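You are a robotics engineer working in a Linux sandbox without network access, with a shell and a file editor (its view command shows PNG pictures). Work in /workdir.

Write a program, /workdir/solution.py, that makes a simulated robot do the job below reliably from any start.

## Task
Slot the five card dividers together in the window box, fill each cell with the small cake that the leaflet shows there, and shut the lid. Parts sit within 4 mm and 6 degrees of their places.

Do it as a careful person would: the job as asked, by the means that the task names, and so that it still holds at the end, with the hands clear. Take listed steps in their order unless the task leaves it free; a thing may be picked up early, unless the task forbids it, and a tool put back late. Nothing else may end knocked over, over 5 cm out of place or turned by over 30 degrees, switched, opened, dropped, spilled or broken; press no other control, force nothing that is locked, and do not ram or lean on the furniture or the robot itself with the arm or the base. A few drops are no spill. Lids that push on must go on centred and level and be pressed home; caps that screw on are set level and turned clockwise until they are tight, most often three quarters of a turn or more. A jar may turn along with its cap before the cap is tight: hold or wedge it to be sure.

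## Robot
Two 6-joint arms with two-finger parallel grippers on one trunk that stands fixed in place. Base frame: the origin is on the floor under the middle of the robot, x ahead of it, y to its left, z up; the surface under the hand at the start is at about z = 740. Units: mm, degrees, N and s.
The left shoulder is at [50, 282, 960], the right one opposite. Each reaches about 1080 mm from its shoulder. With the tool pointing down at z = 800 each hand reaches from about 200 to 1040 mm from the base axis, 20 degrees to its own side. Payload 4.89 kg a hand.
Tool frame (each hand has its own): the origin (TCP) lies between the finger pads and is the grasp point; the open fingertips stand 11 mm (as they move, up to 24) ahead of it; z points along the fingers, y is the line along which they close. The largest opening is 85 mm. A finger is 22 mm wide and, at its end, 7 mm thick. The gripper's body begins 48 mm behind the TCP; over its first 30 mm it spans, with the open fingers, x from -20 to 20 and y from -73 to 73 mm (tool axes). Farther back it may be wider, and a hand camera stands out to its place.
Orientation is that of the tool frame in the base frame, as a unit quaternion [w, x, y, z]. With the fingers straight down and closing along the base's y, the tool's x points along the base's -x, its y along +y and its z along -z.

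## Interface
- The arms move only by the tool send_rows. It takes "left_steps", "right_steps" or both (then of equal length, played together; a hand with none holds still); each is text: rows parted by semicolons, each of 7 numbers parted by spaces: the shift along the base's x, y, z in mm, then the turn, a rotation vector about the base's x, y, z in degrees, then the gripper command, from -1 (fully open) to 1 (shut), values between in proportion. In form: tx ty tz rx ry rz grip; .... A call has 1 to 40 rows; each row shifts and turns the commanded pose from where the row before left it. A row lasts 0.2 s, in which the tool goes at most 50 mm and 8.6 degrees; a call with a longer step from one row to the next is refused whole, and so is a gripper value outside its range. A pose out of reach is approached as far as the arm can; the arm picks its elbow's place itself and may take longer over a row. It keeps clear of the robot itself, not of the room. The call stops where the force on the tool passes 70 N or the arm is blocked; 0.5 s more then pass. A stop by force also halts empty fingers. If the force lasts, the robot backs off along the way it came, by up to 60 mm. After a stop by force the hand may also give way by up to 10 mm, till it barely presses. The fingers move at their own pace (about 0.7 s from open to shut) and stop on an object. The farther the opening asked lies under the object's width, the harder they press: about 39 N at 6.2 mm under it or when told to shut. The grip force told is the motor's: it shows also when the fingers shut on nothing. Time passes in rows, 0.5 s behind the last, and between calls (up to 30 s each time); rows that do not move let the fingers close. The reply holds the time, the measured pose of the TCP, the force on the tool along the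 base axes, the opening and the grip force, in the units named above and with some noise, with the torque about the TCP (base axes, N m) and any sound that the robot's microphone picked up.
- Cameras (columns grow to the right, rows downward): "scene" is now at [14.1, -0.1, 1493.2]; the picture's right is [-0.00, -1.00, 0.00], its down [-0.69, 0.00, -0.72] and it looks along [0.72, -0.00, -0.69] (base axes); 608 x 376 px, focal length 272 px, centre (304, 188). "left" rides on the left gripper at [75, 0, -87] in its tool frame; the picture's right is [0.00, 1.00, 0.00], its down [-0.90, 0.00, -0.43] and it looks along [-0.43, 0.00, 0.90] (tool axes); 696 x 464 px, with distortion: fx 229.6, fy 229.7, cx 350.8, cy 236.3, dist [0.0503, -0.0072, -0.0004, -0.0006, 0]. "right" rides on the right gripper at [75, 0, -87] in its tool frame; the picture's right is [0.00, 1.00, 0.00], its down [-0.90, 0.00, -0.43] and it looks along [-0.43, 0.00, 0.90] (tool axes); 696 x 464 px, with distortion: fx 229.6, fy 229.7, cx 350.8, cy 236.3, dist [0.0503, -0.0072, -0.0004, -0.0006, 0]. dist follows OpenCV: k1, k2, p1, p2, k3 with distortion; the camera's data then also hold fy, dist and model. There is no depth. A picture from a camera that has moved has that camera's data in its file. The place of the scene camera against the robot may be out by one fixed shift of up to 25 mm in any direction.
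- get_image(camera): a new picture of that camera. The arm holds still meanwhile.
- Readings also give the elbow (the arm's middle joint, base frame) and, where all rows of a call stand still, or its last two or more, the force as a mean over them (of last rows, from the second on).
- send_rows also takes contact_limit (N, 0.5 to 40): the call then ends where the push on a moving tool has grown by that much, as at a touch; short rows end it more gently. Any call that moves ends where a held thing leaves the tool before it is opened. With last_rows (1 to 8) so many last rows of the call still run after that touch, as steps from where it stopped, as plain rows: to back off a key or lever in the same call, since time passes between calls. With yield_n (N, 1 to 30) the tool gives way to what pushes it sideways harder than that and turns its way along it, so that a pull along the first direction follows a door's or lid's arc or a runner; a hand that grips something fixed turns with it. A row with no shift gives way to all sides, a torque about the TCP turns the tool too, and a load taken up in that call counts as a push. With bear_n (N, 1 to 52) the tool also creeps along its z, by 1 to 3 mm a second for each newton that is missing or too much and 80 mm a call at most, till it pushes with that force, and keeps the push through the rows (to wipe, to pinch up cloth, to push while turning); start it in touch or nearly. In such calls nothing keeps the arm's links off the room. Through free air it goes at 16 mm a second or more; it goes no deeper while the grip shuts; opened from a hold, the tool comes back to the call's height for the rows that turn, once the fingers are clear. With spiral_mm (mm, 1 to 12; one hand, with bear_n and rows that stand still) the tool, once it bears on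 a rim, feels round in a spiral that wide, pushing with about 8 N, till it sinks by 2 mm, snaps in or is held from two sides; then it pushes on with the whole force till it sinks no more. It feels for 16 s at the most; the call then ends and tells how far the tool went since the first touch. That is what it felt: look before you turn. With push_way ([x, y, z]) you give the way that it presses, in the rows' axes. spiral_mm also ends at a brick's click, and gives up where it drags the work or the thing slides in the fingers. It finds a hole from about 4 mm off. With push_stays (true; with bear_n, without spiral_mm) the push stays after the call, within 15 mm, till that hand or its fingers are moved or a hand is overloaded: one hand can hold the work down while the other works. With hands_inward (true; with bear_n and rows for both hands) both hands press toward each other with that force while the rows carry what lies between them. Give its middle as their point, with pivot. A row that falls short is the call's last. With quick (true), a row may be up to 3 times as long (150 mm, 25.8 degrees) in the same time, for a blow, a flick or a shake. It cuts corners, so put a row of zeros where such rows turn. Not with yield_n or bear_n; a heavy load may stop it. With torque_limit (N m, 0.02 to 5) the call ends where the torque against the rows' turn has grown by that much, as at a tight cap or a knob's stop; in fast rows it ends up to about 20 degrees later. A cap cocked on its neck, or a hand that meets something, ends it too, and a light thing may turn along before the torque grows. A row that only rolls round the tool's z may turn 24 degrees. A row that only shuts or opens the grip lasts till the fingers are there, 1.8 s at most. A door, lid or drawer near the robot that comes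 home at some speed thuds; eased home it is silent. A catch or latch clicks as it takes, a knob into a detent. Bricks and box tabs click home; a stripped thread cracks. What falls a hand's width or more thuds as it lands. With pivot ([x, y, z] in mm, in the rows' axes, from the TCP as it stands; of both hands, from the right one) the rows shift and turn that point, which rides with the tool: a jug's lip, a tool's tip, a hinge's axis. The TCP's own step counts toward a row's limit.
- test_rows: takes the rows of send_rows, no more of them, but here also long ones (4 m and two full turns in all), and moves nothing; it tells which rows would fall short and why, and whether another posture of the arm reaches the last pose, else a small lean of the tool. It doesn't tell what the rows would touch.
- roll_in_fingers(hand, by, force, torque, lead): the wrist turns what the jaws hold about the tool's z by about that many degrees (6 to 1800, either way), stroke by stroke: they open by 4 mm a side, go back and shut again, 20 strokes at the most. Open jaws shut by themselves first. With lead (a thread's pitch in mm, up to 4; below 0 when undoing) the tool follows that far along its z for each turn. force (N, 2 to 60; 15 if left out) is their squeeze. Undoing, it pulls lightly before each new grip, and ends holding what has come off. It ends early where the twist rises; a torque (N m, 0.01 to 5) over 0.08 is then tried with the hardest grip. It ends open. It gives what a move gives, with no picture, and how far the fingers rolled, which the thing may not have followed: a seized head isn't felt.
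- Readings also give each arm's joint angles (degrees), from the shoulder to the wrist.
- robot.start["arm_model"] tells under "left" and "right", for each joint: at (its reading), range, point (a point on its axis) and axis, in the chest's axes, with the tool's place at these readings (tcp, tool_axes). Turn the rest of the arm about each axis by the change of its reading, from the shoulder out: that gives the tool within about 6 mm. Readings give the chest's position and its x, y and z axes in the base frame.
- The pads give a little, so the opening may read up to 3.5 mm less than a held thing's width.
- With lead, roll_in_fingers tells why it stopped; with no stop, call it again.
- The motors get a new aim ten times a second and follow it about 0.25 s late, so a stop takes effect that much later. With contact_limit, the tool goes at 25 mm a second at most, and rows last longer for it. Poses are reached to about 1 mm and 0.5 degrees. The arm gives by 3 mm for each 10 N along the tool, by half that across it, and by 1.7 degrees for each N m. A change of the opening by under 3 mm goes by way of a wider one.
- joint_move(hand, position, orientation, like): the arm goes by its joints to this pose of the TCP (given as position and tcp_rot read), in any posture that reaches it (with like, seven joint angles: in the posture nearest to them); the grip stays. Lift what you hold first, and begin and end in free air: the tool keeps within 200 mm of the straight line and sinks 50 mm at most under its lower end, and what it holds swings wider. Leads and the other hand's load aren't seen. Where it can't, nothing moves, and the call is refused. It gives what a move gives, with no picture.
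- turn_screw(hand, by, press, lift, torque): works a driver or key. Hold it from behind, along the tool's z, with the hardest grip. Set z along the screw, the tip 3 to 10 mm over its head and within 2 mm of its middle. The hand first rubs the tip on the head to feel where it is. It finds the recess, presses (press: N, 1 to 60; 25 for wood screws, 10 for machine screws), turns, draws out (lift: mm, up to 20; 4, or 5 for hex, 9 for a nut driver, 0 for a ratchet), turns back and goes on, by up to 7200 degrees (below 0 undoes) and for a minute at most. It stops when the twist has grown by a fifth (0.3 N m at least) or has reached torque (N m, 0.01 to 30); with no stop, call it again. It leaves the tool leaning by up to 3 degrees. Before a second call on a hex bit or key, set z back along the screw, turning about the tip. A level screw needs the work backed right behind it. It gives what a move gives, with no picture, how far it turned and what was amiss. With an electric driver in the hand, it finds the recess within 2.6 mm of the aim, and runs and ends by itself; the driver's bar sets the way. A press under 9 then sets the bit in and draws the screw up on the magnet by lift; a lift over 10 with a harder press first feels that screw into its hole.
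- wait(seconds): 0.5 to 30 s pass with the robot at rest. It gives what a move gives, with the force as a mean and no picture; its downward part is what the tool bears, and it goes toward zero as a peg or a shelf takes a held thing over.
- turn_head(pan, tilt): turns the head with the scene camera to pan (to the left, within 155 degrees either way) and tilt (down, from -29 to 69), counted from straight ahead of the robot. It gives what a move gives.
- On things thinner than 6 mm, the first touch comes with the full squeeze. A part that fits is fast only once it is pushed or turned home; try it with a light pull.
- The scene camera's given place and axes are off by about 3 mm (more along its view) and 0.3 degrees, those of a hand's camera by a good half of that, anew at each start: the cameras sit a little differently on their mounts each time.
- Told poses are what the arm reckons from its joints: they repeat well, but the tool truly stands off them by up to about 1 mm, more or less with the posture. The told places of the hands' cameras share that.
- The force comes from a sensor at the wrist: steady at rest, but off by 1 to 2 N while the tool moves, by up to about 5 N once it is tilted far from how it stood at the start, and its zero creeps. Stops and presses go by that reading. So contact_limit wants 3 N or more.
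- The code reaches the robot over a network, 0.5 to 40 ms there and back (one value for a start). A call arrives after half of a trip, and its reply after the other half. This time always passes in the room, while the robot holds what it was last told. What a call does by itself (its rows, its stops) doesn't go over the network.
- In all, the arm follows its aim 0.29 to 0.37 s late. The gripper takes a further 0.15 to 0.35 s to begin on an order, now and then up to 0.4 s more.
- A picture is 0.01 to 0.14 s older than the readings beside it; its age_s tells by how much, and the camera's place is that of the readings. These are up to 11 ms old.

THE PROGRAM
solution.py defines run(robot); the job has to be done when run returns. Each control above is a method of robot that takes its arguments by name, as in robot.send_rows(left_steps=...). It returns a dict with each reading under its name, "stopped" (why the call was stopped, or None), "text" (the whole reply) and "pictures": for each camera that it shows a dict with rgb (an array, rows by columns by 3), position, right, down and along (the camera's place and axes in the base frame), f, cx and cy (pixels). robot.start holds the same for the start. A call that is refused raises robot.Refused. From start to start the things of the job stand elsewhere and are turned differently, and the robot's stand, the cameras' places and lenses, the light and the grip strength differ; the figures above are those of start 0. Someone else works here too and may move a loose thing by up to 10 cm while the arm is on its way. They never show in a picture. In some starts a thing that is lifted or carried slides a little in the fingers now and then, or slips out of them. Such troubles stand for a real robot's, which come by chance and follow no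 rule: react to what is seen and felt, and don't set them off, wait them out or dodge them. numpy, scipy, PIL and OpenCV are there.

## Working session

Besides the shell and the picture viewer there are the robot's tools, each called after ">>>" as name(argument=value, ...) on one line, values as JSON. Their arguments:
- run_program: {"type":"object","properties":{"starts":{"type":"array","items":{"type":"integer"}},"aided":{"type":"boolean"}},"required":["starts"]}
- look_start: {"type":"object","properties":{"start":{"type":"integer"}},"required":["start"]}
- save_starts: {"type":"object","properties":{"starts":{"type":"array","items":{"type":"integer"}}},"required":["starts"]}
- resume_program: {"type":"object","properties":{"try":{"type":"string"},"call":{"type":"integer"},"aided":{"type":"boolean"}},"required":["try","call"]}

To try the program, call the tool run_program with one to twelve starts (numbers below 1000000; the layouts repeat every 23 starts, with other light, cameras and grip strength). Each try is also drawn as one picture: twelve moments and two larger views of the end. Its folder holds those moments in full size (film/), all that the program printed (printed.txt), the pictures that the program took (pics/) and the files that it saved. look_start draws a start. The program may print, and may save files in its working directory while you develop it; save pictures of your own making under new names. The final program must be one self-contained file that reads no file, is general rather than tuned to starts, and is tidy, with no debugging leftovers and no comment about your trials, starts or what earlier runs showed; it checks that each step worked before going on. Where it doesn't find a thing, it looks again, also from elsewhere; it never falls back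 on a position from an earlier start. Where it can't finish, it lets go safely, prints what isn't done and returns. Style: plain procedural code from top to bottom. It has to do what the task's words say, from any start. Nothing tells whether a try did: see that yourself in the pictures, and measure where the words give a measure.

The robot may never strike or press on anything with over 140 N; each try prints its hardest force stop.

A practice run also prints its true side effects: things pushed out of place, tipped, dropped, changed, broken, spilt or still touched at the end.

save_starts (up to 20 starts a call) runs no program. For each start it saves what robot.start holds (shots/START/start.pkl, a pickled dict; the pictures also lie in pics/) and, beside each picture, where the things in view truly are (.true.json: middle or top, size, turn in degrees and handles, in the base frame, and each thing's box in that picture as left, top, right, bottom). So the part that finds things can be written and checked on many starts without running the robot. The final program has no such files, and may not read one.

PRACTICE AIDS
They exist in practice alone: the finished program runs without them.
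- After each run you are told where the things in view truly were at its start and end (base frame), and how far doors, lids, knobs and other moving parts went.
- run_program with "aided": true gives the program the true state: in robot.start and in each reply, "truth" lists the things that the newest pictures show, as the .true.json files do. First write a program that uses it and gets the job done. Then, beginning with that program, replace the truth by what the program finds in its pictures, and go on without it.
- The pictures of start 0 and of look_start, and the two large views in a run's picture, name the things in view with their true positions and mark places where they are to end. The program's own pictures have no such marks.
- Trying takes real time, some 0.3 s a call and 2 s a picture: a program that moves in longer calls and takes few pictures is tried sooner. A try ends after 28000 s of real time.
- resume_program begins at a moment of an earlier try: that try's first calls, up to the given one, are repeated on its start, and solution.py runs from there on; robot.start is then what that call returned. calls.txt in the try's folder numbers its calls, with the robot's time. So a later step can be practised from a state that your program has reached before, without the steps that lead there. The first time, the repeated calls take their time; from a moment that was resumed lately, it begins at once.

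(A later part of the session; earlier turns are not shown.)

>>> run_program(starts=[189,190,191,192,193,194,195,196,197,198,199,200], aided=false)

```text
start 189: the program ran to its end; ended at 1060 s after 665 calls; force stops 0; side effects: none; picture: runs/047_start189/film.png
truly, at the start (base frame, mm): window box middle [893.0, 76.0, 775.0], turned 1.0 degrees; long divider middle [888.0, -160.0, 766.0], turned 0.0 degrees; short divider middle [813.0, -198.0, 766.0], turned 0.0 degrees; short divider middle [813.0, -236.0, 766.0], turned 0.0 degrees; short divider middle [813.0, -274.0, 766.0], turned 0.0 degrees; short divider middle [813.0, -312.0, 766.0], turned 0.0 degrees; steamed cake middle [754.0, 331.0, 771.0], turned -13.0 degrees; steamed cake middle [928.0, 423.0, 759.0], turned -84.0 degrees; sesame ball middle [923.0, -402.0, 759.0], turned 110.0 degrees; sesame ball middle [1014.0, 470.0, 761.0], turned 63.0 degrees; coconut cake middle [734.0, 410.0, 764.0], turned -108.0 degrees; coconut cake middle [806.0, -361.0, 759.0], turned -118.0 degrees; chocolate cake middle [808.0, 210.0, 771.0], turned 67.0 degrees; chocolate cake middle [961.0, 316.0, 771.0], turned 24.0 degrees; yam cake middle [912.0, -297.0, 771.0], turned -178.0 degrees; yam cake middle [862.0, -35.0, 771.0], turned 109.0 degrees
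truly, at the end (base frame, mm): window box middle [822.0, 30.0, 775.0], turned -78.0 degrees; long divider middle [822.0, 31.0, 769.0], turned -78.0 degrees; short divider middle [802.0, 119.0, 769.0], turned 12.0 degrees; short divider middle [816.0, 60.0, 769.0], turned 12.0 degrees; short divider middle [828.0, 2.0, 769.0], turned 13.0 degrees; short divider middle [841.0, -57.0, 769.0], turned 12.0 degrees; steamed cake middle [767.0, 140.0, 774.0], turned -18.0 degrees; steamed cake middle [827.0, 154.0, 774.0], turned -88.0 degrees; sesame ball middle [779.0, 83.0, 774.0], turned 107.0 degrees; sesame ball middle [839.0, 96.0, 774.0], turned -63.0 degrees; coconut cake middle [853.0, 37.0, 774.0], turned -107.0 degrees; coconut cake middle [793.0, 24.0, 774.0], turned -167.0 degrees; chocolate cake middle [866.0, -23.0, 774.0], turned 167.0 degrees; chocolate cake middle [805.0, -36.0, 774.0], turned 22.0 degrees; yam cake middle [878.0, -79.0, 774.0], turned -179.0 degrees; yam cake middle [818.0, -95.0, 774.0], turned 106.0 degrees

start 190: the program ran to its end; ended at 1238 s after 799 calls; force stops 0; side effects: none; picture: runs/047_start190/film.png
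truly, at the start (base frame, mm): window box middle [917.0, -137.0, 775.0], turned 175.0 degrees; long divider middle [788.0, -260.0, 766.0], turned 0.0 degrees; short divider middle [713.0, -298.0, 766.0], turned 0.0 degrees; short divider middle [713.0, -336.0, 766.0], turned 0.0 degrees; short divider middle [713.0, -374.0, 766.0], turned 0.0 degrees; short divider middle [713.0, -412.0, 766.0], turned 0.0 degrees; steamed cake middle [715.0, -57.0, 771.0], turned 170.0 degrees; steamed cake middle [638.0, 250.0, 771.0], turned 156.0 degrees; sesame ball middle [918.0, -351.0, 771.0], turned -78.0 degrees; sesame ball middle [1020.0, 199.0, 759.0], turned -97.0 degrees; coconut cake middle [851.0, 217.0, 771.0], turned 60.0 degrees; coconut cake middle [674.0, -146.0, 771.0], turned 73.0 degrees; chocolate cake middle [867.0, 362.0, 759.0], turned -98.0 degrees; chocolate cake middle [756.0, 259.0, 771.0], turned 82.0 degrees; yam cake middle [649.0, -465.0, 759.0], turned 134.0 degrees; yam cake middle [785.0, -22.0, 771.0], turned 105.0 degrees
truly, at the end (base frame, mm): window box middle [812.0, -24.0, 775.0], turned -75.0 degrees; long divider middle [812.0, -23.0, 769.0], turned -75.0 degrees; short divider middle [787.0, 63.0, 769.0], turned 15.0 degrees; short divider middle [803.0, 6.0, 769.0], turned 16.0 degrees; short divider middle [820.0, -53.0, 769.0], turned 15.0 degrees; short divider middle [836.0, -110.0, 769.0], turned 15.0 degrees; steamed cake middle [750.0, 83.0, 774.0], turned 145.0 degrees; steamed cake middle [809.0, 100.0, 774.0], turned 159.0 degrees; sesame ball middle [824.0, 43.0, 774.0], turned -79.0 degrees; sesame ball middle [764.0, 25.0, 774.0], turned 12.0 degrees; coconut cake middle [781.0, -32.0, 774.0], turned 90.0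 degrees; coconut cake middle [842.0, -16.0, 774.0], turned 75.0 degrees; chocolate cake middle [858.0, -73.0, 774.0], turned 39.0 degrees; chocolate cake middle [798.0, -90.0, 774.0], turned 78.0 degrees; yam cake middle [813.0, -148.0, 774.0], turned 151.0 degrees; yam cake middle [874.0, -132.0, 774.0], turned 104.0 degrees
Trouble: the left hand was stopped: stopped in row 11 (left hand): the held thing left the tool; the commanded pose is now the measured one
Trouble: the right hand was stopped: stopped in row 11 (right hand): the held thing left the tool; the commanded pose is now the measured one

start 191: the program ran to its end; ended at 1068 s after 688 calls; force stops 0; side effects: none; picture: runs/047_start191/film.png
truly, at the start (base frame, mm): window box middle [912.0, 142.0, 775.0], turned 4.0 degrees; long divider middle [838.0, -110.0, 766.0], turned 0.0 degrees; short divider middle [763.0, -148.0, 766.0], turned 0.0 degrees; short divider middle [763.0, -186.0, 766.0], turned 0.0 degrees; short divider middle [763.0, -224.0, 766.0], turned 0.0 degrees; short divider middle [763.0, -262.0, 766.0], turned 0.0 degrees; steamed cake middle [896.0, 461.0, 759.0], turned 167.0 degrees; steamed cake middle [827.0, 513.0, 759.0], turned -10.0 degrees; sesame ball middle [801.0, -2.0, 771.0], turned 2.0 degrees; sesame ball middle [741.0, 259.0, 771.0], turned 133.0 degrees; coconut cake middle [869.0, 353.0, 771.0], turned 159.0 degrees; coconut cake middle [916.0, 24.0, 771.0], turned -94.0 degrees; chocolate cake middle [711.0, 158.0, 771.0], turned 150.0 degrees; chocolate cake middle [720.0, 376.0, 771.0], turned 59.0 degrees; yam cake middle [978.0, -300.0, 759.0], turned 18.0 degrees; yam cake middle [733.0, -57.0, 771.0], turned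 -167.0 degrees
truly, at the end (base frame, mm): window box middle [807.0, 80.0, 775.0], turned -75.0 degrees; long divider middle [808.0, 80.0, 769.0], turned -75.0 degrees; short divider middle [785.0, 167.0, 769.0], turned 14.0 degrees; short divider middle [800.0, 109.0, 769.0], turned 15.0 degrees; short divider middle [815.0, 51.0, 769.0], turned 15.0 degrees; short divider middle [831.0, -8.0, 769.0], turned 15.0 degrees; steamed cake middle [807.0, 204.0, 774.0], turned 166.0 degrees; steamed cake middle [747.0, 189.0, 774.0], turned 43.0 degrees; sesame ball middle [762.0, 130.0, 774.0], turned -3.0 degrees; sesame ball middle [822.0, 145.0, 774.0], turned 131.0 degrees; coconut cake middle [778.0, 72.0, 774.0], turned 158.0 degrees; coconut cake middle [837.0, 88.0, 774.0], turned -55.0 degrees; chocolate cake middle [793.0, 13.0, 774.0], turned -150.0 degrees; chocolate cake middle [853.0, 30.0, 774.0], turned 56.0 degrees; yam cake middle [866.0, -27.0, 774.0], turned 18.0 degrees; yam cake middle [808.0, -44.0, 774.0], turned -154.0 degrees

start 192: the program ran to its end; ended at 1024 s after 690 calls; force stops 0; side effects: kue bolu1 broken; kue putu1 broken; picture: runs/047_start192/film.png
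truly, at the start (base frame, mm): window box middle [889.0, 68.0, 775.0], turned 89.0 degrees; long divider middle [788.0, -160.0, 766.0], turned 0.0 degrees; short divider middle [713.0, -198.0, 766.0], turned 0.0 degrees; short divider middle [713.0, -236.0, 766.0], turned 0.0 degrees; short divider middle [713.0, -274.0, 766.0], turned 0.0 degrees; short divider middle [713.0, -312.0, 766.0], turned 0.0 degrees; steamed cake middle [656.0, 381.0, 771.0], turned -1.0 degrees; steamed cake middle [640.0, 232.0, 771.0], turned -166.0 degrees; sesame ball middle [903.0, -220.0, 771.0], turned -143.0 degrees; sesame ball middle [760.0, 370.0, 771.0], turned -116.0 degrees; coconut cake middle [692.0, 31.0, 771.0], turned 123.0 degrees; coconut cake middle [808.0, -362.0, 759.0], turned 22.0 degrees; chocolate cake middle [1019.0, 334.0, 759.0], turned -171.0 degrees; chocolate cake middle [850.0, 348.0, 771.0], turned 79.0 degrees; yam cake middle [730.0, -362.0, 759.0], turned 155.0 degrees; yam cake middle [974.0, -331.0, 759.0], turned -78.0 degrees
truly, at the end (base frame, mm): window box middle [781.0, 24.0, 775.0], turned -74.0 degrees; long divider middle [781.0, 23.0, 769.0], turned -74.0 degrees; short divider middle [757.0, 110.0, 769.0], turned 16.0 degrees; short divider middle [774.0, 52.0, 769.0], turned 16.0 degrees; short divider middle [790.0, -6.0, 769.0], turned 16.0 degrees; short divider middle [805.0, -64.0, 769.0], turned 15.0 degrees; steamed cake middle [779.0, 147.0, 774.0], turned 2.0 degrees; steamed cake middle [720.0, 130.0, 774.0], turned -165.0 degrees; sesame ball middle [795.0, 89.0, 774.0], turned -144.0 degrees; sesame ball middle [735.0, 73.0, 774.0], turned -115.0 degrees; coconut cake middle [810.0, 32.0, 774.0], turned 124.0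 degrees; coconut cake middle [753.0, 15.0, 772.0], turned 21.0 degrees; chocolate cake middle [767.0, -42.0, 774.0], turned 175.0 degrees; chocolate cake middle [826.0, -26.0, 774.0], turned 79.0 degrees; yam cake middle [782.0, -99.0, 774.0], turned 156.0 degrees; yam cake middle [845.0, -84.0, 774.0], turned -78.0 degrees
truly, parts that move: window box lid turns from 0 (shut) to 125 (open) degrees: 125.7 at the start, 125.7 to 129.5 on the way, 129.5 at the end; door turns from 0 (shut) to 100 (open) degrees: 0 at the start, 0 to 0 on the way, 0 at the end
Trouble: the box is not where it was
Trouble: the right hand was stopped: stopped in row 3 (right hand): the held thing left the tool; the commanded pose is now the measured one

start 193: the program ran to its end; ended at 800 s after 522 calls; force stops 0; side effects: none; picture: runs/047_start193/film.png
truly, at the start (base frame, mm): window box middle [866.0, -20.0, 775.0], turned -90.0 degrees; long divider middle [788.0, -210.0, 766.0], turned 0.0 degrees; short divider middle [713.0, -248.0, 766.0], turned 0.0 degrees; short divider middle [713.0, -286.0, 766.0], turned 0.0 degrees; short divider middle [713.0, -324.0, 766.0], turned 0.0 degrees; short divider middle [713.0, -362.0, 766.0], turned 0.0 degrees; steamed cake middle [681.0, 308.0, 771.0], turned 154.0 degrees; steamed cake middle [637.0, 7.0, 771.0], turned -41.0 degrees; sesame ball middle [882.0, -434.0, 759.0], turned -140.0 degrees; sesame ball middle [729.0, 87.0, 771.0], turned 53.0 degrees; coconut cake middle [940.0, 317.0, 771.0], turned -136.0 degrees; coconut cake middle [665.0, -131.0, 771.0], turned -25.0 degrees; chocolate cake middle [673.0, 204.0, 771.0], turned -104.0 degrees; chocolate cake middle [758.0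, 183.0, 771.0], turned 166.0 degrees; yam cake middle [917.0, -270.0, 771.0], turned 8.0 degrees; yam cake middle [742.0, -77.0, 771.0], turned 164.0 degrees
truly, at the end (base frame, mm): window box middle [831.0, -24.0, 775.0], turned -99.0 degrees; long divider middle [832.0, -23.0, 769.0], turned 81.0 degrees; short divider middle [845.0, 66.0, 769.0], turned -9.0 degrees; short divider middle [837.0, 6.0, 769.0], turned -9.0 degrees; short divider middle [827.0, -53.0, 769.0], turned -9.0 degrees; short divider middle [818.0, -112.0, 769.0], turned -9.0 degrees; steamed cake middle [879.0, 88.0, 774.0], turned 158.0 degrees; steamed cake middle [819.0, 99.0, 774.0], turned -34.0 degrees; sesame ball middle [810.0, 41.0, 774.0], turned -135.0 degrees; sesame ball middle [871.0, 30.0, 774.0], turned 62.0 degrees; coconut cake middle [862.0, -29.0, 774.0], turned -130.0 degrees; coconut cake middle [801.0, -19.0, 774.0], turned -19.0 degrees; chocolate cake middle [792.0, -80.0, 774.0], turned -94.0 degrees; chocolate cake middle [854.0, -88.0, 774.0], turned 175.0 degrees; yam cake middle [782.0, -138.0, 774.0], turned 14.0 degrees; yam cake middle [844.0, -147.0, 774.0], turned 170.0 degrees

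start 194: the program ran to its end; ended at 978 s after 643 calls; force stops 0; side effects: none; picture: runs/047_start194/film.png
truly, at the start (base frame, mm): window box middle [862.0, -63.0, 775.0], turned -90.0 degrees; long divider middle [786.0, -254.0, 766.0], turned 0.0 degrees; short divider middle [711.0, -292.0, 766.0], turned 0.0 degrees; short divider middle [711.0, -330.0, 766.0], turned 0.0 degrees; short divider middle [712.0, -368.0, 766.0], turned 0.0 degrees; short divider middle [712.0, -406.0, 766.0], turned 0.0 degrees; steamed cake middle [642.0, 279.0, 771.0], turned -24.0 degrees; steamed cake middle [660.0, -92.0, 771.0], turned 63.0 degrees; sesame ball middle [842.0, -508.0, 759.0], turned -94.0 degrees; sesame ball middle [916.0, 363.0, 759.0], turned 82.0 degrees; coconut cake middle [759.0, 210.0, 771.0], turned -127.0 degrees; coconut cake middle [901.0, -443.0, 759.0], turned 0.0 degrees; chocolate cake middle [737.0, -24.0, 771.0], turned 52.0 degrees; chocolate cake middle [771.0, 316.0, 759.0], turned -55.0 degrees; yam cake middle [728.0, -163.0, 771.0], turned 119.0 degrees; yam cake middle [1024.0, -338.0, 759.0], turned -52.0 degrees
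truly, at the end (base frame, mm): window box middle [813.0, -36.0, 775.0], turned -79.0 degrees; long divider middle [813.0, -36.0, 769.0], turned -79.0 degrees; short divider middle [797.0, 52.0, 769.0], turned 11.0 degrees; short divider middle [808.0, -6.0, 769.0], turned 11.0 degrees; short divider middle [819.0, -65.0, 769.0], turned 11.0 degrees; short divider middle [830.0, -125.0, 769.0], turned 11.0 degrees; steamed cake middle [761.0, 75.0, 774.0], turned -27.0 degrees; steamed cake middle [821.0, 88.0, 774.0], turned 60.0 degrees; sesame ball middle [832.0, 29.0, 774.0], turned -99.0 degrees; sesame ball middle [771.0, 17.0, 774.0], turned -151.0 degrees; coconut cake middle [843.0, -30.0, 774.0], turned -130.0 degrees; coconut cake middle [782.0, -42.0, 774.0], turned -5.0 degrees; chocolate cake middle [855.0, -90.0, 774.0], turned 51.0 degrees; chocolate cake middle [794.0, -100.0, 774.0], turned -60.0 degrees; yam cake middle [866.0, -149.0, 774.0], turned 112.0 degrees; yam cake middle [804.0, -160.0, 774.0], turned 132.0 degrees

start 195: the program ran to its end; ended at 886 s after 577 calls; force stops 0; side effects: none; picture: runs/047_start195/film.png
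truly, at the start (base frame, mm): window box middle [900.0, 110.0, 775.0], turned -94.0 degrees; long divider middle [790.0, -161.0, 766.0], turned 0.0 degrees; short divider middle [715.0, -198.0, 766.0], turned 0.0 degrees; short divider middle [715.0, -236.0, 766.0], turned 0.0 degrees; short divider middle [714.0, -274.0, 766.0], turned 0.0 degrees; short divider middle [714.0, -312.0, 766.0], turned 0.0 degrees; steamed cake middle [760.0, 189.0, 771.0], turned -76.0 degrees; steamed cake middle [665.0, 158.0, 771.0], turned -55.0 degrees; sesame ball middle [718.0, -119.0, 771.0], turned 1.0 degrees; sesame ball middle [636.0, 266.0, 771.0], turned -20.0 degrees; coconut cake middle [744.0, 96.0, 771.0], turned -117.0 degrees; coconut cake middle [799.0, -405.0, 759.0], turned 49.0 degrees; chocolate cake middle [743.0, 339.0, 771.0], turned -86.0 degrees; chocolate cake middle [754.0, 22.0, 771.0], turned 160.0 degrees; yam cake middle [907.0, -264.0, 771.0], turned 58.0 degrees; yam cake middle [935.0, -380.0, 759.0], turned 141.0 degrees
truly, at the end (base frame, mm): window box middle [802.0, 74.0, 775.0], turned -94.0 degrees; long divider middle [801.0, 74.0, 769.0], turned 86.0 degrees; short divider middle [807.0, 164.0, 769.0], turned -4.0 degrees; short divider middle [803.0, 105.0, 769.0], turned -4.0 degrees; short divider middle [799.0, 45.0, 769.0], turned -4.0 degrees; short divider middle [795.0, -15.0, 769.0], turned -5.0 degrees; steamed cake middle [779.0, 195.0, 774.0], turned -82.0 degrees; steamed cake middle [841.0, 191.0, 774.0], turned -60.0 degrees; sesame ball middle [773.0, 135.0, 774.0], turned -14.0 degrees; sesame ball middle [837.0, 131.0, 774.0], turned -23.0 degrees; coconut cake middle [833.0, 72.0, 774.0], turned -122.0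 degrees; coconut cake middle [770.0, 77.0, 774.0], turned 46.0 degrees; chocolate cake middle [767.0, 16.0, 774.0], turned -88.0 degrees; chocolate cake middle [829.0, 11.0, 774.0], turned 156.0 degrees; yam cake middle [825.0, -49.0, 774.0], turned 51.0 degrees; yam cake middle [760.0, -42.0, 774.0], turned 140.0 degrees
truly, parts that move: window box lid turns from 0 (shut) to 125 (open) degrees: 125.8 at the start, 125.8 to 127.9 on the way, 127.9 at the end; door turns from 0 (shut) to 100 (open) degrees: 0 at the start, 0 to 0 on the way, 0 at the end; door lever turns from 0 (shut) to 40 (open) degrees: -0 at the start, -0 to -0 on the way, -0 at the end

start 196: the program ran to its end; ended at 924 s after 609 calls; force stops 0; side effects: none; picture: runs/047_start196/film.png
truly, at the start (base frame, mm): window box middle [866.0, 130.0, 775.0], turned -90.0 degrees; long divider middle [788.0, -60.0, 766.0], turned 0.0 degrees; short divider middle [713.0, -98.0, 766.0], turned 0.0 degrees; short divider middle [713.0, -136.0, 766.0], turned 0.0 degrees; short divider middle [713.0, -174.0, 766.0], turned 0.0 degrees; short divider middle [713.0, -212.0, 766.0], turned 0.0 degrees; steamed cake middle [794.0, 338.0, 771.0], turned -49.0 degrees; steamed cake middle [766.0, 211.0, 771.0], turned -6.0 degrees; sesame ball middle [676.0, 52.0, 771.0], turned 179.0 degrees; sesame ball middle [940.0, 349.0, 771.0], turned 150.0 degrees; coconut cake middle [685.0, 177.0, 771.0], turned 129.0 degrees; coconut cake middle [900.0, -177.0, 771.0], turned 94.0 degrees; chocolate cake middle [631.0, 525.0, 761.0], turned -2.0 degrees; chocolate cake middle [675.0, 392.0, 771.0], turned 107.0 degrees; yam cake middle [760.0, 65.0, 771.0], turned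 -122.0 degrees; yam cake middle [908.0, -257.0, 759.0], turned -173.0 degrees
truly, at the end (base frame, mm): window box middle [800.0, 127.0, 775.0], turned -80.0 degrees; long divider middle [800.0, 127.0, 769.0], turned -80.0 degrees; short divider middle [784.0, 215.0, 769.0], turned 10.0 degrees; short divider middle [795.0, 156.0, 769.0], turned 10.0 degrees; short divider middle [805.0, 98.0, 769.0], turned 10.0 degrees; short divider middle [815.0, 38.0, 769.0], turned 10.0 degrees; steamed cake middle [749.0, 239.0, 774.0], turned -8.0 degrees; steamed cake middle [811.0, 251.0, 774.0], turned -11.0 degrees; sesame ball middle [821.0, 192.0, 774.0], turned 172.0 degrees; sesame ball middle [760.0, 181.0, 774.0], turned -140.0 degrees; coconut cake middle [831.0, 132.0, 774.0], turned 141.0 degrees; coconut cake middle [770.0, 122.0, 774.0], turned 89.0 degrees; chocolate cake middle [780.0, 62.0, 774.0], turned -158.0 degrees; chocolate cake middle [842.0, 74.0, 774.0], turned 100.0 degrees; yam cake middle [790.0, 3.0, 774.0], turned -128.0 degrees; yam cake middle [852.0, 14.0, 774.0], turned 179.0 degrees
Trouble: a cake is not where it was

start 197: the program ran to its end; ended at 942 s after 584 calls; force stops 0; side effects: none; picture: runs/047_start197/film.png
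truly, at the start (base frame, mm): window box middle [912.0, 29.0, 775.0], turned 69.0 degrees; long divider middle [788.0, -160.0, 766.0], turned 0.0 degrees; short divider middle [713.0, -198.0, 766.0], turned 0.0 degrees; short divider middle [713.0, -236.0, 766.0], turned 0.0 degrees; short divider middle [713.0, -274.0, 766.0], turned 0.0 degrees; short divider middle [713.0, -312.0, 766.0], turned 0.0 degrees; steamed cake middle [814.0, 352.0, 771.0], turned -101.0 degrees; steamed cake middle [652.0, -74.0, 771.0], turned -81.0 degrees; sesame ball middle [882.0, -401.0, 759.0], turned -174.0 degrees; sesame ball middle [660.0, 415.0, 759.0], turned -67.0 degrees; coconut cake middle [872.0, 246.0, 771.0], turned 133.0 degrees; coconut cake middle [950.0, -370.0, 759.0], turned -124.0 degrees; chocolate cake middle [709.0, 62.0, 771.0], turned -74.0 degrees; chocolate cake middle [906.0, 346.0, 771.0], turned -129.0 degrees; yam cake middle [998.0, -239.0, 759.0], turned -33.0 degrees; yam cake middle [732.0, -384.0, 759.0], turned 120.0 degrees
truly, at the end (base frame, mm): window box middle [795.0, 31.0, 775.0], turned -81.0 degrees; long divider middle [795.0, 31.0, 769.0], turned -81.0 degrees; short divider middle [782.0, 120.0, 769.0], turned 9.0 degrees; short divider middle [790.0, 61.0, 769.0], turned 8.0 degrees; short divider middle [799.0, 2.0, 769.0], turned 8.0 degrees; short divider middle [808.0, -58.0, 769.0], turned 9.0 degrees; steamed cake middle [808.0, 154.0, 774.0], turned -108.0 degrees; steamed cake middle [747.0, 145.0, 774.0], turned -90.0 degrees; sesame ball middle [816.0, 95.0, 774.0], turned -179.0 degrees; sesame ball middle [755.0, 85.0, 774.0], turned -73.0 degrees; coconut cake middle [764.0, 26.0, 774.0], turned -111.0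 degrees; coconut cake middle [826.0, 36.0, 774.0], turned -131.0 degrees; chocolate cake middle [774.0, -34.0, 774.0], turned -83.0 degrees; chocolate cake middle [835.0, -23.0, 774.0], turned -133.0 degrees; yam cake middle [782.0, -93.0, 774.0], turned -41.0 degrees; yam cake middle [844.0, -84.0, 774.0], turned 104.0 degrees
truly, parts that move: window box lid turns from 0 (shut) to 125 (open) degrees: 125.7 at the start, 125.7 to 128.6 on the way, 128.6 at the end; door turns from 0 (shut) to 100 (open) degrees: 0 at the start, 0 to 0 on the way, 0 at the end; door lever turns from 0 (shut) to 40 (open) degrees: -0 at the start, -0 to -0 on the way, -0 at the end
Trouble: the cake has slid in the fingers or out of them

start 198: the program ran to its end; ended at 820 s after 522 calls; force stops 0; side effects: none; picture: runs/047_start198/film.png
truly, at the start (base frame, mm): window box middle [934.0, 29.0, 775.0], turned 128.0 degrees; long divider middle [788.0, -160.0, 766.0], turned 0.0 degrees; short divider middle [713.0, -198.0, 766.0], turned 0.0 degrees; short divider middle [713.0, -236.0, 766.0], turned 0.0 degrees; short divider middle [713.0, -274.0, 766.0], turned 0.0 degrees; short divider middle [713.0, -312.0, 766.0], turned 0.0 degrees; steamed cake middle [640.0, 409.0, 759.0], turned 123.0 degrees; steamed cake middle [637.0, 21.0, 771.0], turned -40.0 degrees; sesame ball middle [744.0, -45.0, 771.0], turned 46.0 degrees; sesame ball middle [748.0, 366.0, 771.0], turned 4.0 degrees; coconut cake middle [658.0, -67.0, 771.0], turned 53.0 degrees; coconut cake middle [865.0, -397.0, 759.0], turned -151.0 degrees; chocolate cake middle [918.0, 427.0, 761.0], turned -5.0 degrees; chocolate cake middle [758.0, 245.0, 771.0], turned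 64.0 degrees; yam cake middle [739.0, -378.0, 759.0], turned 145.0 degrees; yam cake middle [636.0, -371.0, 759.0], turned -148.0 degrees
truly, at the end (base frame, mm): window box middle [802.0, 31.0, 775.0], turned -82.0 degrees; long divider middle [802.0, 30.0, 769.0], turned -82.0 degrees; short divider middle [790.0, 119.0, 769.0], turned 8.0 degrees; short divider middle [798.0, 60.0, 769.0], turned 8.0 degrees; short divider middle [806.0, 0.0, 769.0], turned 8.0 degrees; short divider middle [814.0, -59.0, 769.0], turned 8.0 degrees; steamed cake middle [816.0, 155.0, 774.0], turned 116.0 degrees; steamed cake middle [755.0, 145.0, 774.0], turned -49.0 degrees; sesame ball middle [823.0, 95.0, 774.0], turned 39.0 degrees; sesame ball middle [763.0, 87.0, 774.0], turned -3.0 degrees; coconut cake middle [831.0, 35.0, 774.0], turned 47.0 degrees; coconut cake middle [771.0, 27.0, 774.0], turned -157.0 degrees; chocolate cake middle [778.0, -33.0, 774.0], turned 162.0 degrees; chocolate cake middle [841.0, -24.0, 774.0], turned 56.0 degrees; yam cake middle [850.0, -84.0, 774.0], turned 135.0 degrees; yam cake middle [788.0, -93.0, 774.0], turned -158.0 degrees

start 199: the program ran to its end; ended at 2395 s after 1449 calls; force stops 0; side effects: none; picture: runs/047_start199/film.png
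truly, at the start (base frame, mm): window box middle [822.0, 27.0, 775.0], turned 157.0 degrees; long divider middle [788.0, -160.0, 766.0], turned 0.0 degrees; short divider middle [713.0, -198.0, 766.0], turned 0.0 degrees; short divider middle [713.0, -236.0, 766.0], turned 0.0 degrees; short divider middle [713.0, -274.0, 766.0], turned 0.0 degrees; short divider middle [713.0, -312.0, 766.0], turned 0.0 degrees; steamed cake middle [895.0, 415.0, 759.0], turned -116.0 degrees; steamed cake middle [732.0, 411.0, 764.0], turned 170.0 degrees; sesame ball middle [920.0, -373.0, 759.0], turned 130.0 degrees; sesame ball middle [1016.0, 351.0, 759.0], turned -99.0 degrees; coconut cake middle [709.0, 341.0, 771.0], turned -4.0 degrees; coconut cake middle [712.0, -393.0, 759.0], turned -171.0 degrees; chocolate cake middle [1024.0, 281.0, 761.0], turned -114.0 degrees; chocolate cake middle [812.0, 414.0, 759.0], turned -24.0 degrees; yam cake middle [852.0, -262.0, 771.0], turned 161.0 degrees; yam cake middle [812.0, -383.0, 759.0], turned -44.0 degrees
truly, at the end (base frame, mm): window box middle [715.0, 41.0, 775.0], turned -87.0 degrees; long divider middle [715.0, 42.0, 769.0], turned -87.0 degrees; short divider middle [709.0, 131.0, 769.0], turned 3.0 degrees; short divider middle [713.0, 72.0, 769.0], turned 4.0 degrees; short divider middle [717.0, 12.0, 769.0], turned 3.0 degrees; short divider middle [720.0, -48.0, 769.0], turned 3.0 degrees; steamed cake middle [739.0, 163.0, 774.0], turned -113.0 degrees; steamed cake middle [677.0, 160.0, 774.0], turned 173.0 degrees; sesame ball middle [742.0, 103.0, 774.0], turned 130.0 degrees; sesame ball middle [680.0, 99.0, 774.0], turned -52.0 degrees; coconut cake middle [747.0, 43.0, 774.0], turned -1.0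 degrees; coconut cake middle [685.0, 39.0, 774.0], turned -167.0 degrees; chocolate cake middle [688.0, -22.0, 774.0], turned 173.0 degrees; chocolate cake middle [751.0, -16.0, 774.0], turned -20.0 degrees; yam cake middle [690.0, -81.0, 774.0], turned 165.0 degrees; yam cake middle [754.0, -78.0, 774.0], turned -40.0 degrees
Trouble: the lid does not shut
Trouble: the lid does not shut
Trouble: the lid does not shut
Trouble: the lid does not shut
Trouble: the lid does not shut
Trouble: the lid does not shut
Given up: the lid does not shut. Not done: 0 dividers, 0 cakes and the lid.

start 200: the program ran to its end; ended at 898 s after 606 calls; force stops 0; side effects: none; picture: runs/047_start200/film.png
truly, at the start (base frame, mm): window box middle [866.0, -20.0, 775.0], turned -90.0 degrees; long divider middle [788.0, -210.0, 766.0], turned 0.0 degrees; short divider middle [713.0, -248.0, 766.0], turned 0.0 degrees; short divider middle [713.0, -286.0, 766.0], turned 0.0 degrees; short divider middle [713.0, -324.0, 766.0], turned 0.0 degrees; short divider middle [713.0, -362.0, 766.0], turned 0.0 degrees; steamed cake middle [696.0, 14.0, 771.0], turned -158.0 degrees; steamed cake middle [658.0, 316.0, 771.0], turned -146.0 degrees; sesame ball middle [743.0, -451.0, 759.0], turned 14.0 degrees; sesame ball middle [743.0, 404.0, 759.0], turned 55.0 degrees; coconut cake middle [869.0, 209.0, 771.0], turned 65.0 degrees; coconut cake middle [907.0, -446.0, 759.0], turned 86.0 degrees; chocolate cake middle [676.0, 120.0, 771.0], turned 154.0 degrees; chocolate cake middle [756.0, -118.0, 771.0], turned -9.0 degrees; yam cake middle [985.0, -401.0, 759.0], turned -85.0 degrees; yam cake middle [686.0, -135.0, 771.0], turned 77.0 degrees
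truly, at the end (base frame, mm): window box middle [826.0, -24.0, 775.0], turned -70.0 degrees; long divider middle [825.0, -24.0, 769.0], turned -70.0 degrees; short divider middle [794.0, 61.0, 769.0], turned 20.0 degrees; short divider middle [815.0, 4.0, 769.0], turned 20.0 degrees; short divider middle [836.0, -52.0, 769.0], turned 20.0 degrees; short divider middle [856.0, -108.0, 769.0], turned 21.0 degrees; steamed cake middle [756.0, 78.0, 774.0], turned -151.0 degrees; steamed cake middle [815.0, 100.0, 774.0], turned -141.0 degrees; sesame ball middle [835.0, 42.0, 774.0], turned 17.0 degrees; sesame ball middle [774.0, 21.0, 774.0], turned -5.0 degrees; coconut cake middle [796.0, -35.0, 774.0], turned -168.0 degrees; coconut cake middle [855.0, -14.0, 774.0], turned 90.0 degrees; chocolate cake middle [818.0, -92.0, 774.0], turned 159.0 degrees; chocolate cake middle [877.0, -69.0, 774.0], turned -6.0 degrees; yam cake middle [895.0, -126.0, 774.0], turned -82.0 degrees; yam cake middle [837.0, -147.0, 774.0], turned 78.0 degrees
truly, parts that move: window box lid turns from 0 (shut) to 125 (open) degrees: 126.1 at the start, 126.1 to 127.7 on the way, 127.7 at the end; door turns from 0 (shut) to 100 (open) degrees: 0 at the start, 0 to 0 on the way, 0 at the end; door lever turns from 0 (shut) to 40 (open) degrees: -0 at the start, -0 to -0 on the way, -0 at the end
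Trouble: the left hand was stopped: stopped in row 2 (left hand): the held thing left the tool; the commanded pose is now the measured one
```

```bash
cd /workdir; ls runs | tail -15; ls runs/047_start192 runs/047_start199; cat runs/047_start192/printed.txt; cat runs/047_start199/printed.txt; wc -l dev/*.py
```

```text
044_start185
045_start185
046_start185
047_start189
047_start190
047_start191
047_start192
047_start193
047_start194
047_start195
047_start196
047_start197
047_start198
047_start199
047_start200
runs/047_start192:
calls.txt
film
film.png
pics
printed.txt
solution.py

runs/047_start199:
calls.txt
film
film.png
pics
printed.txt
solution.py
Trouble: the box is not where it was
Trouble: the right hand was stopped: stopped in row 3 (right hand): the held thing left the tool; the commanded pose is now the measured one
Trouble: the lid does not shut
Trouble: the lid does not shut
Trouble: the lid does not shut
Trouble: the lid does not shut
Trouble: the lid does not shut
Trouble: the lid does not shut
Given up: the lid does not shut. Not done: 0 dividers, 0 cakes and the lid.
    37 dev/base0.py
    59 dev/base1.py
     7 dev/build.py
    13 dev/devtools.py
    13 dev/e_cakes.py
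    30 dev/e_cells.py
    23 dev/e_cells2.py
    18 dev/e_fetch.py
    44 dev/e_plan.py
    37 dev/e_route.py
    20 dev/e_strays.py
    37 dev/off.py
    33 dev/p0_head.py
   119 dev/p1_geom.py
   148 dev/p2_clear.py
   251 dev/p3_move.py
   153 dev/p4_see.py
   172 dev/p5_find.py
   259 dev/p6_cakes.py
   375 dev/p7_plan.py
   245 dev/p8_look.py
   529 dev/p9_act.py
    43 dev/vt.py
    41 dev/x_collect.py
    16 dev/x_geom.py
    26 dev/x_grip.py
    97 dev/x_log.py
    15 dev/x_res.py
    20 dev/x_t1.py
    29 dev/x_t2.py
    30 dev/x_t3.py
    34 dev/x_t4.py
    28 dev/x_t5.py
    42 dev/x_t6.py
    12 dev/x_t7.py
     9 dev/x_t8.py
    16 dev/x_t9.py
  3080 total
```

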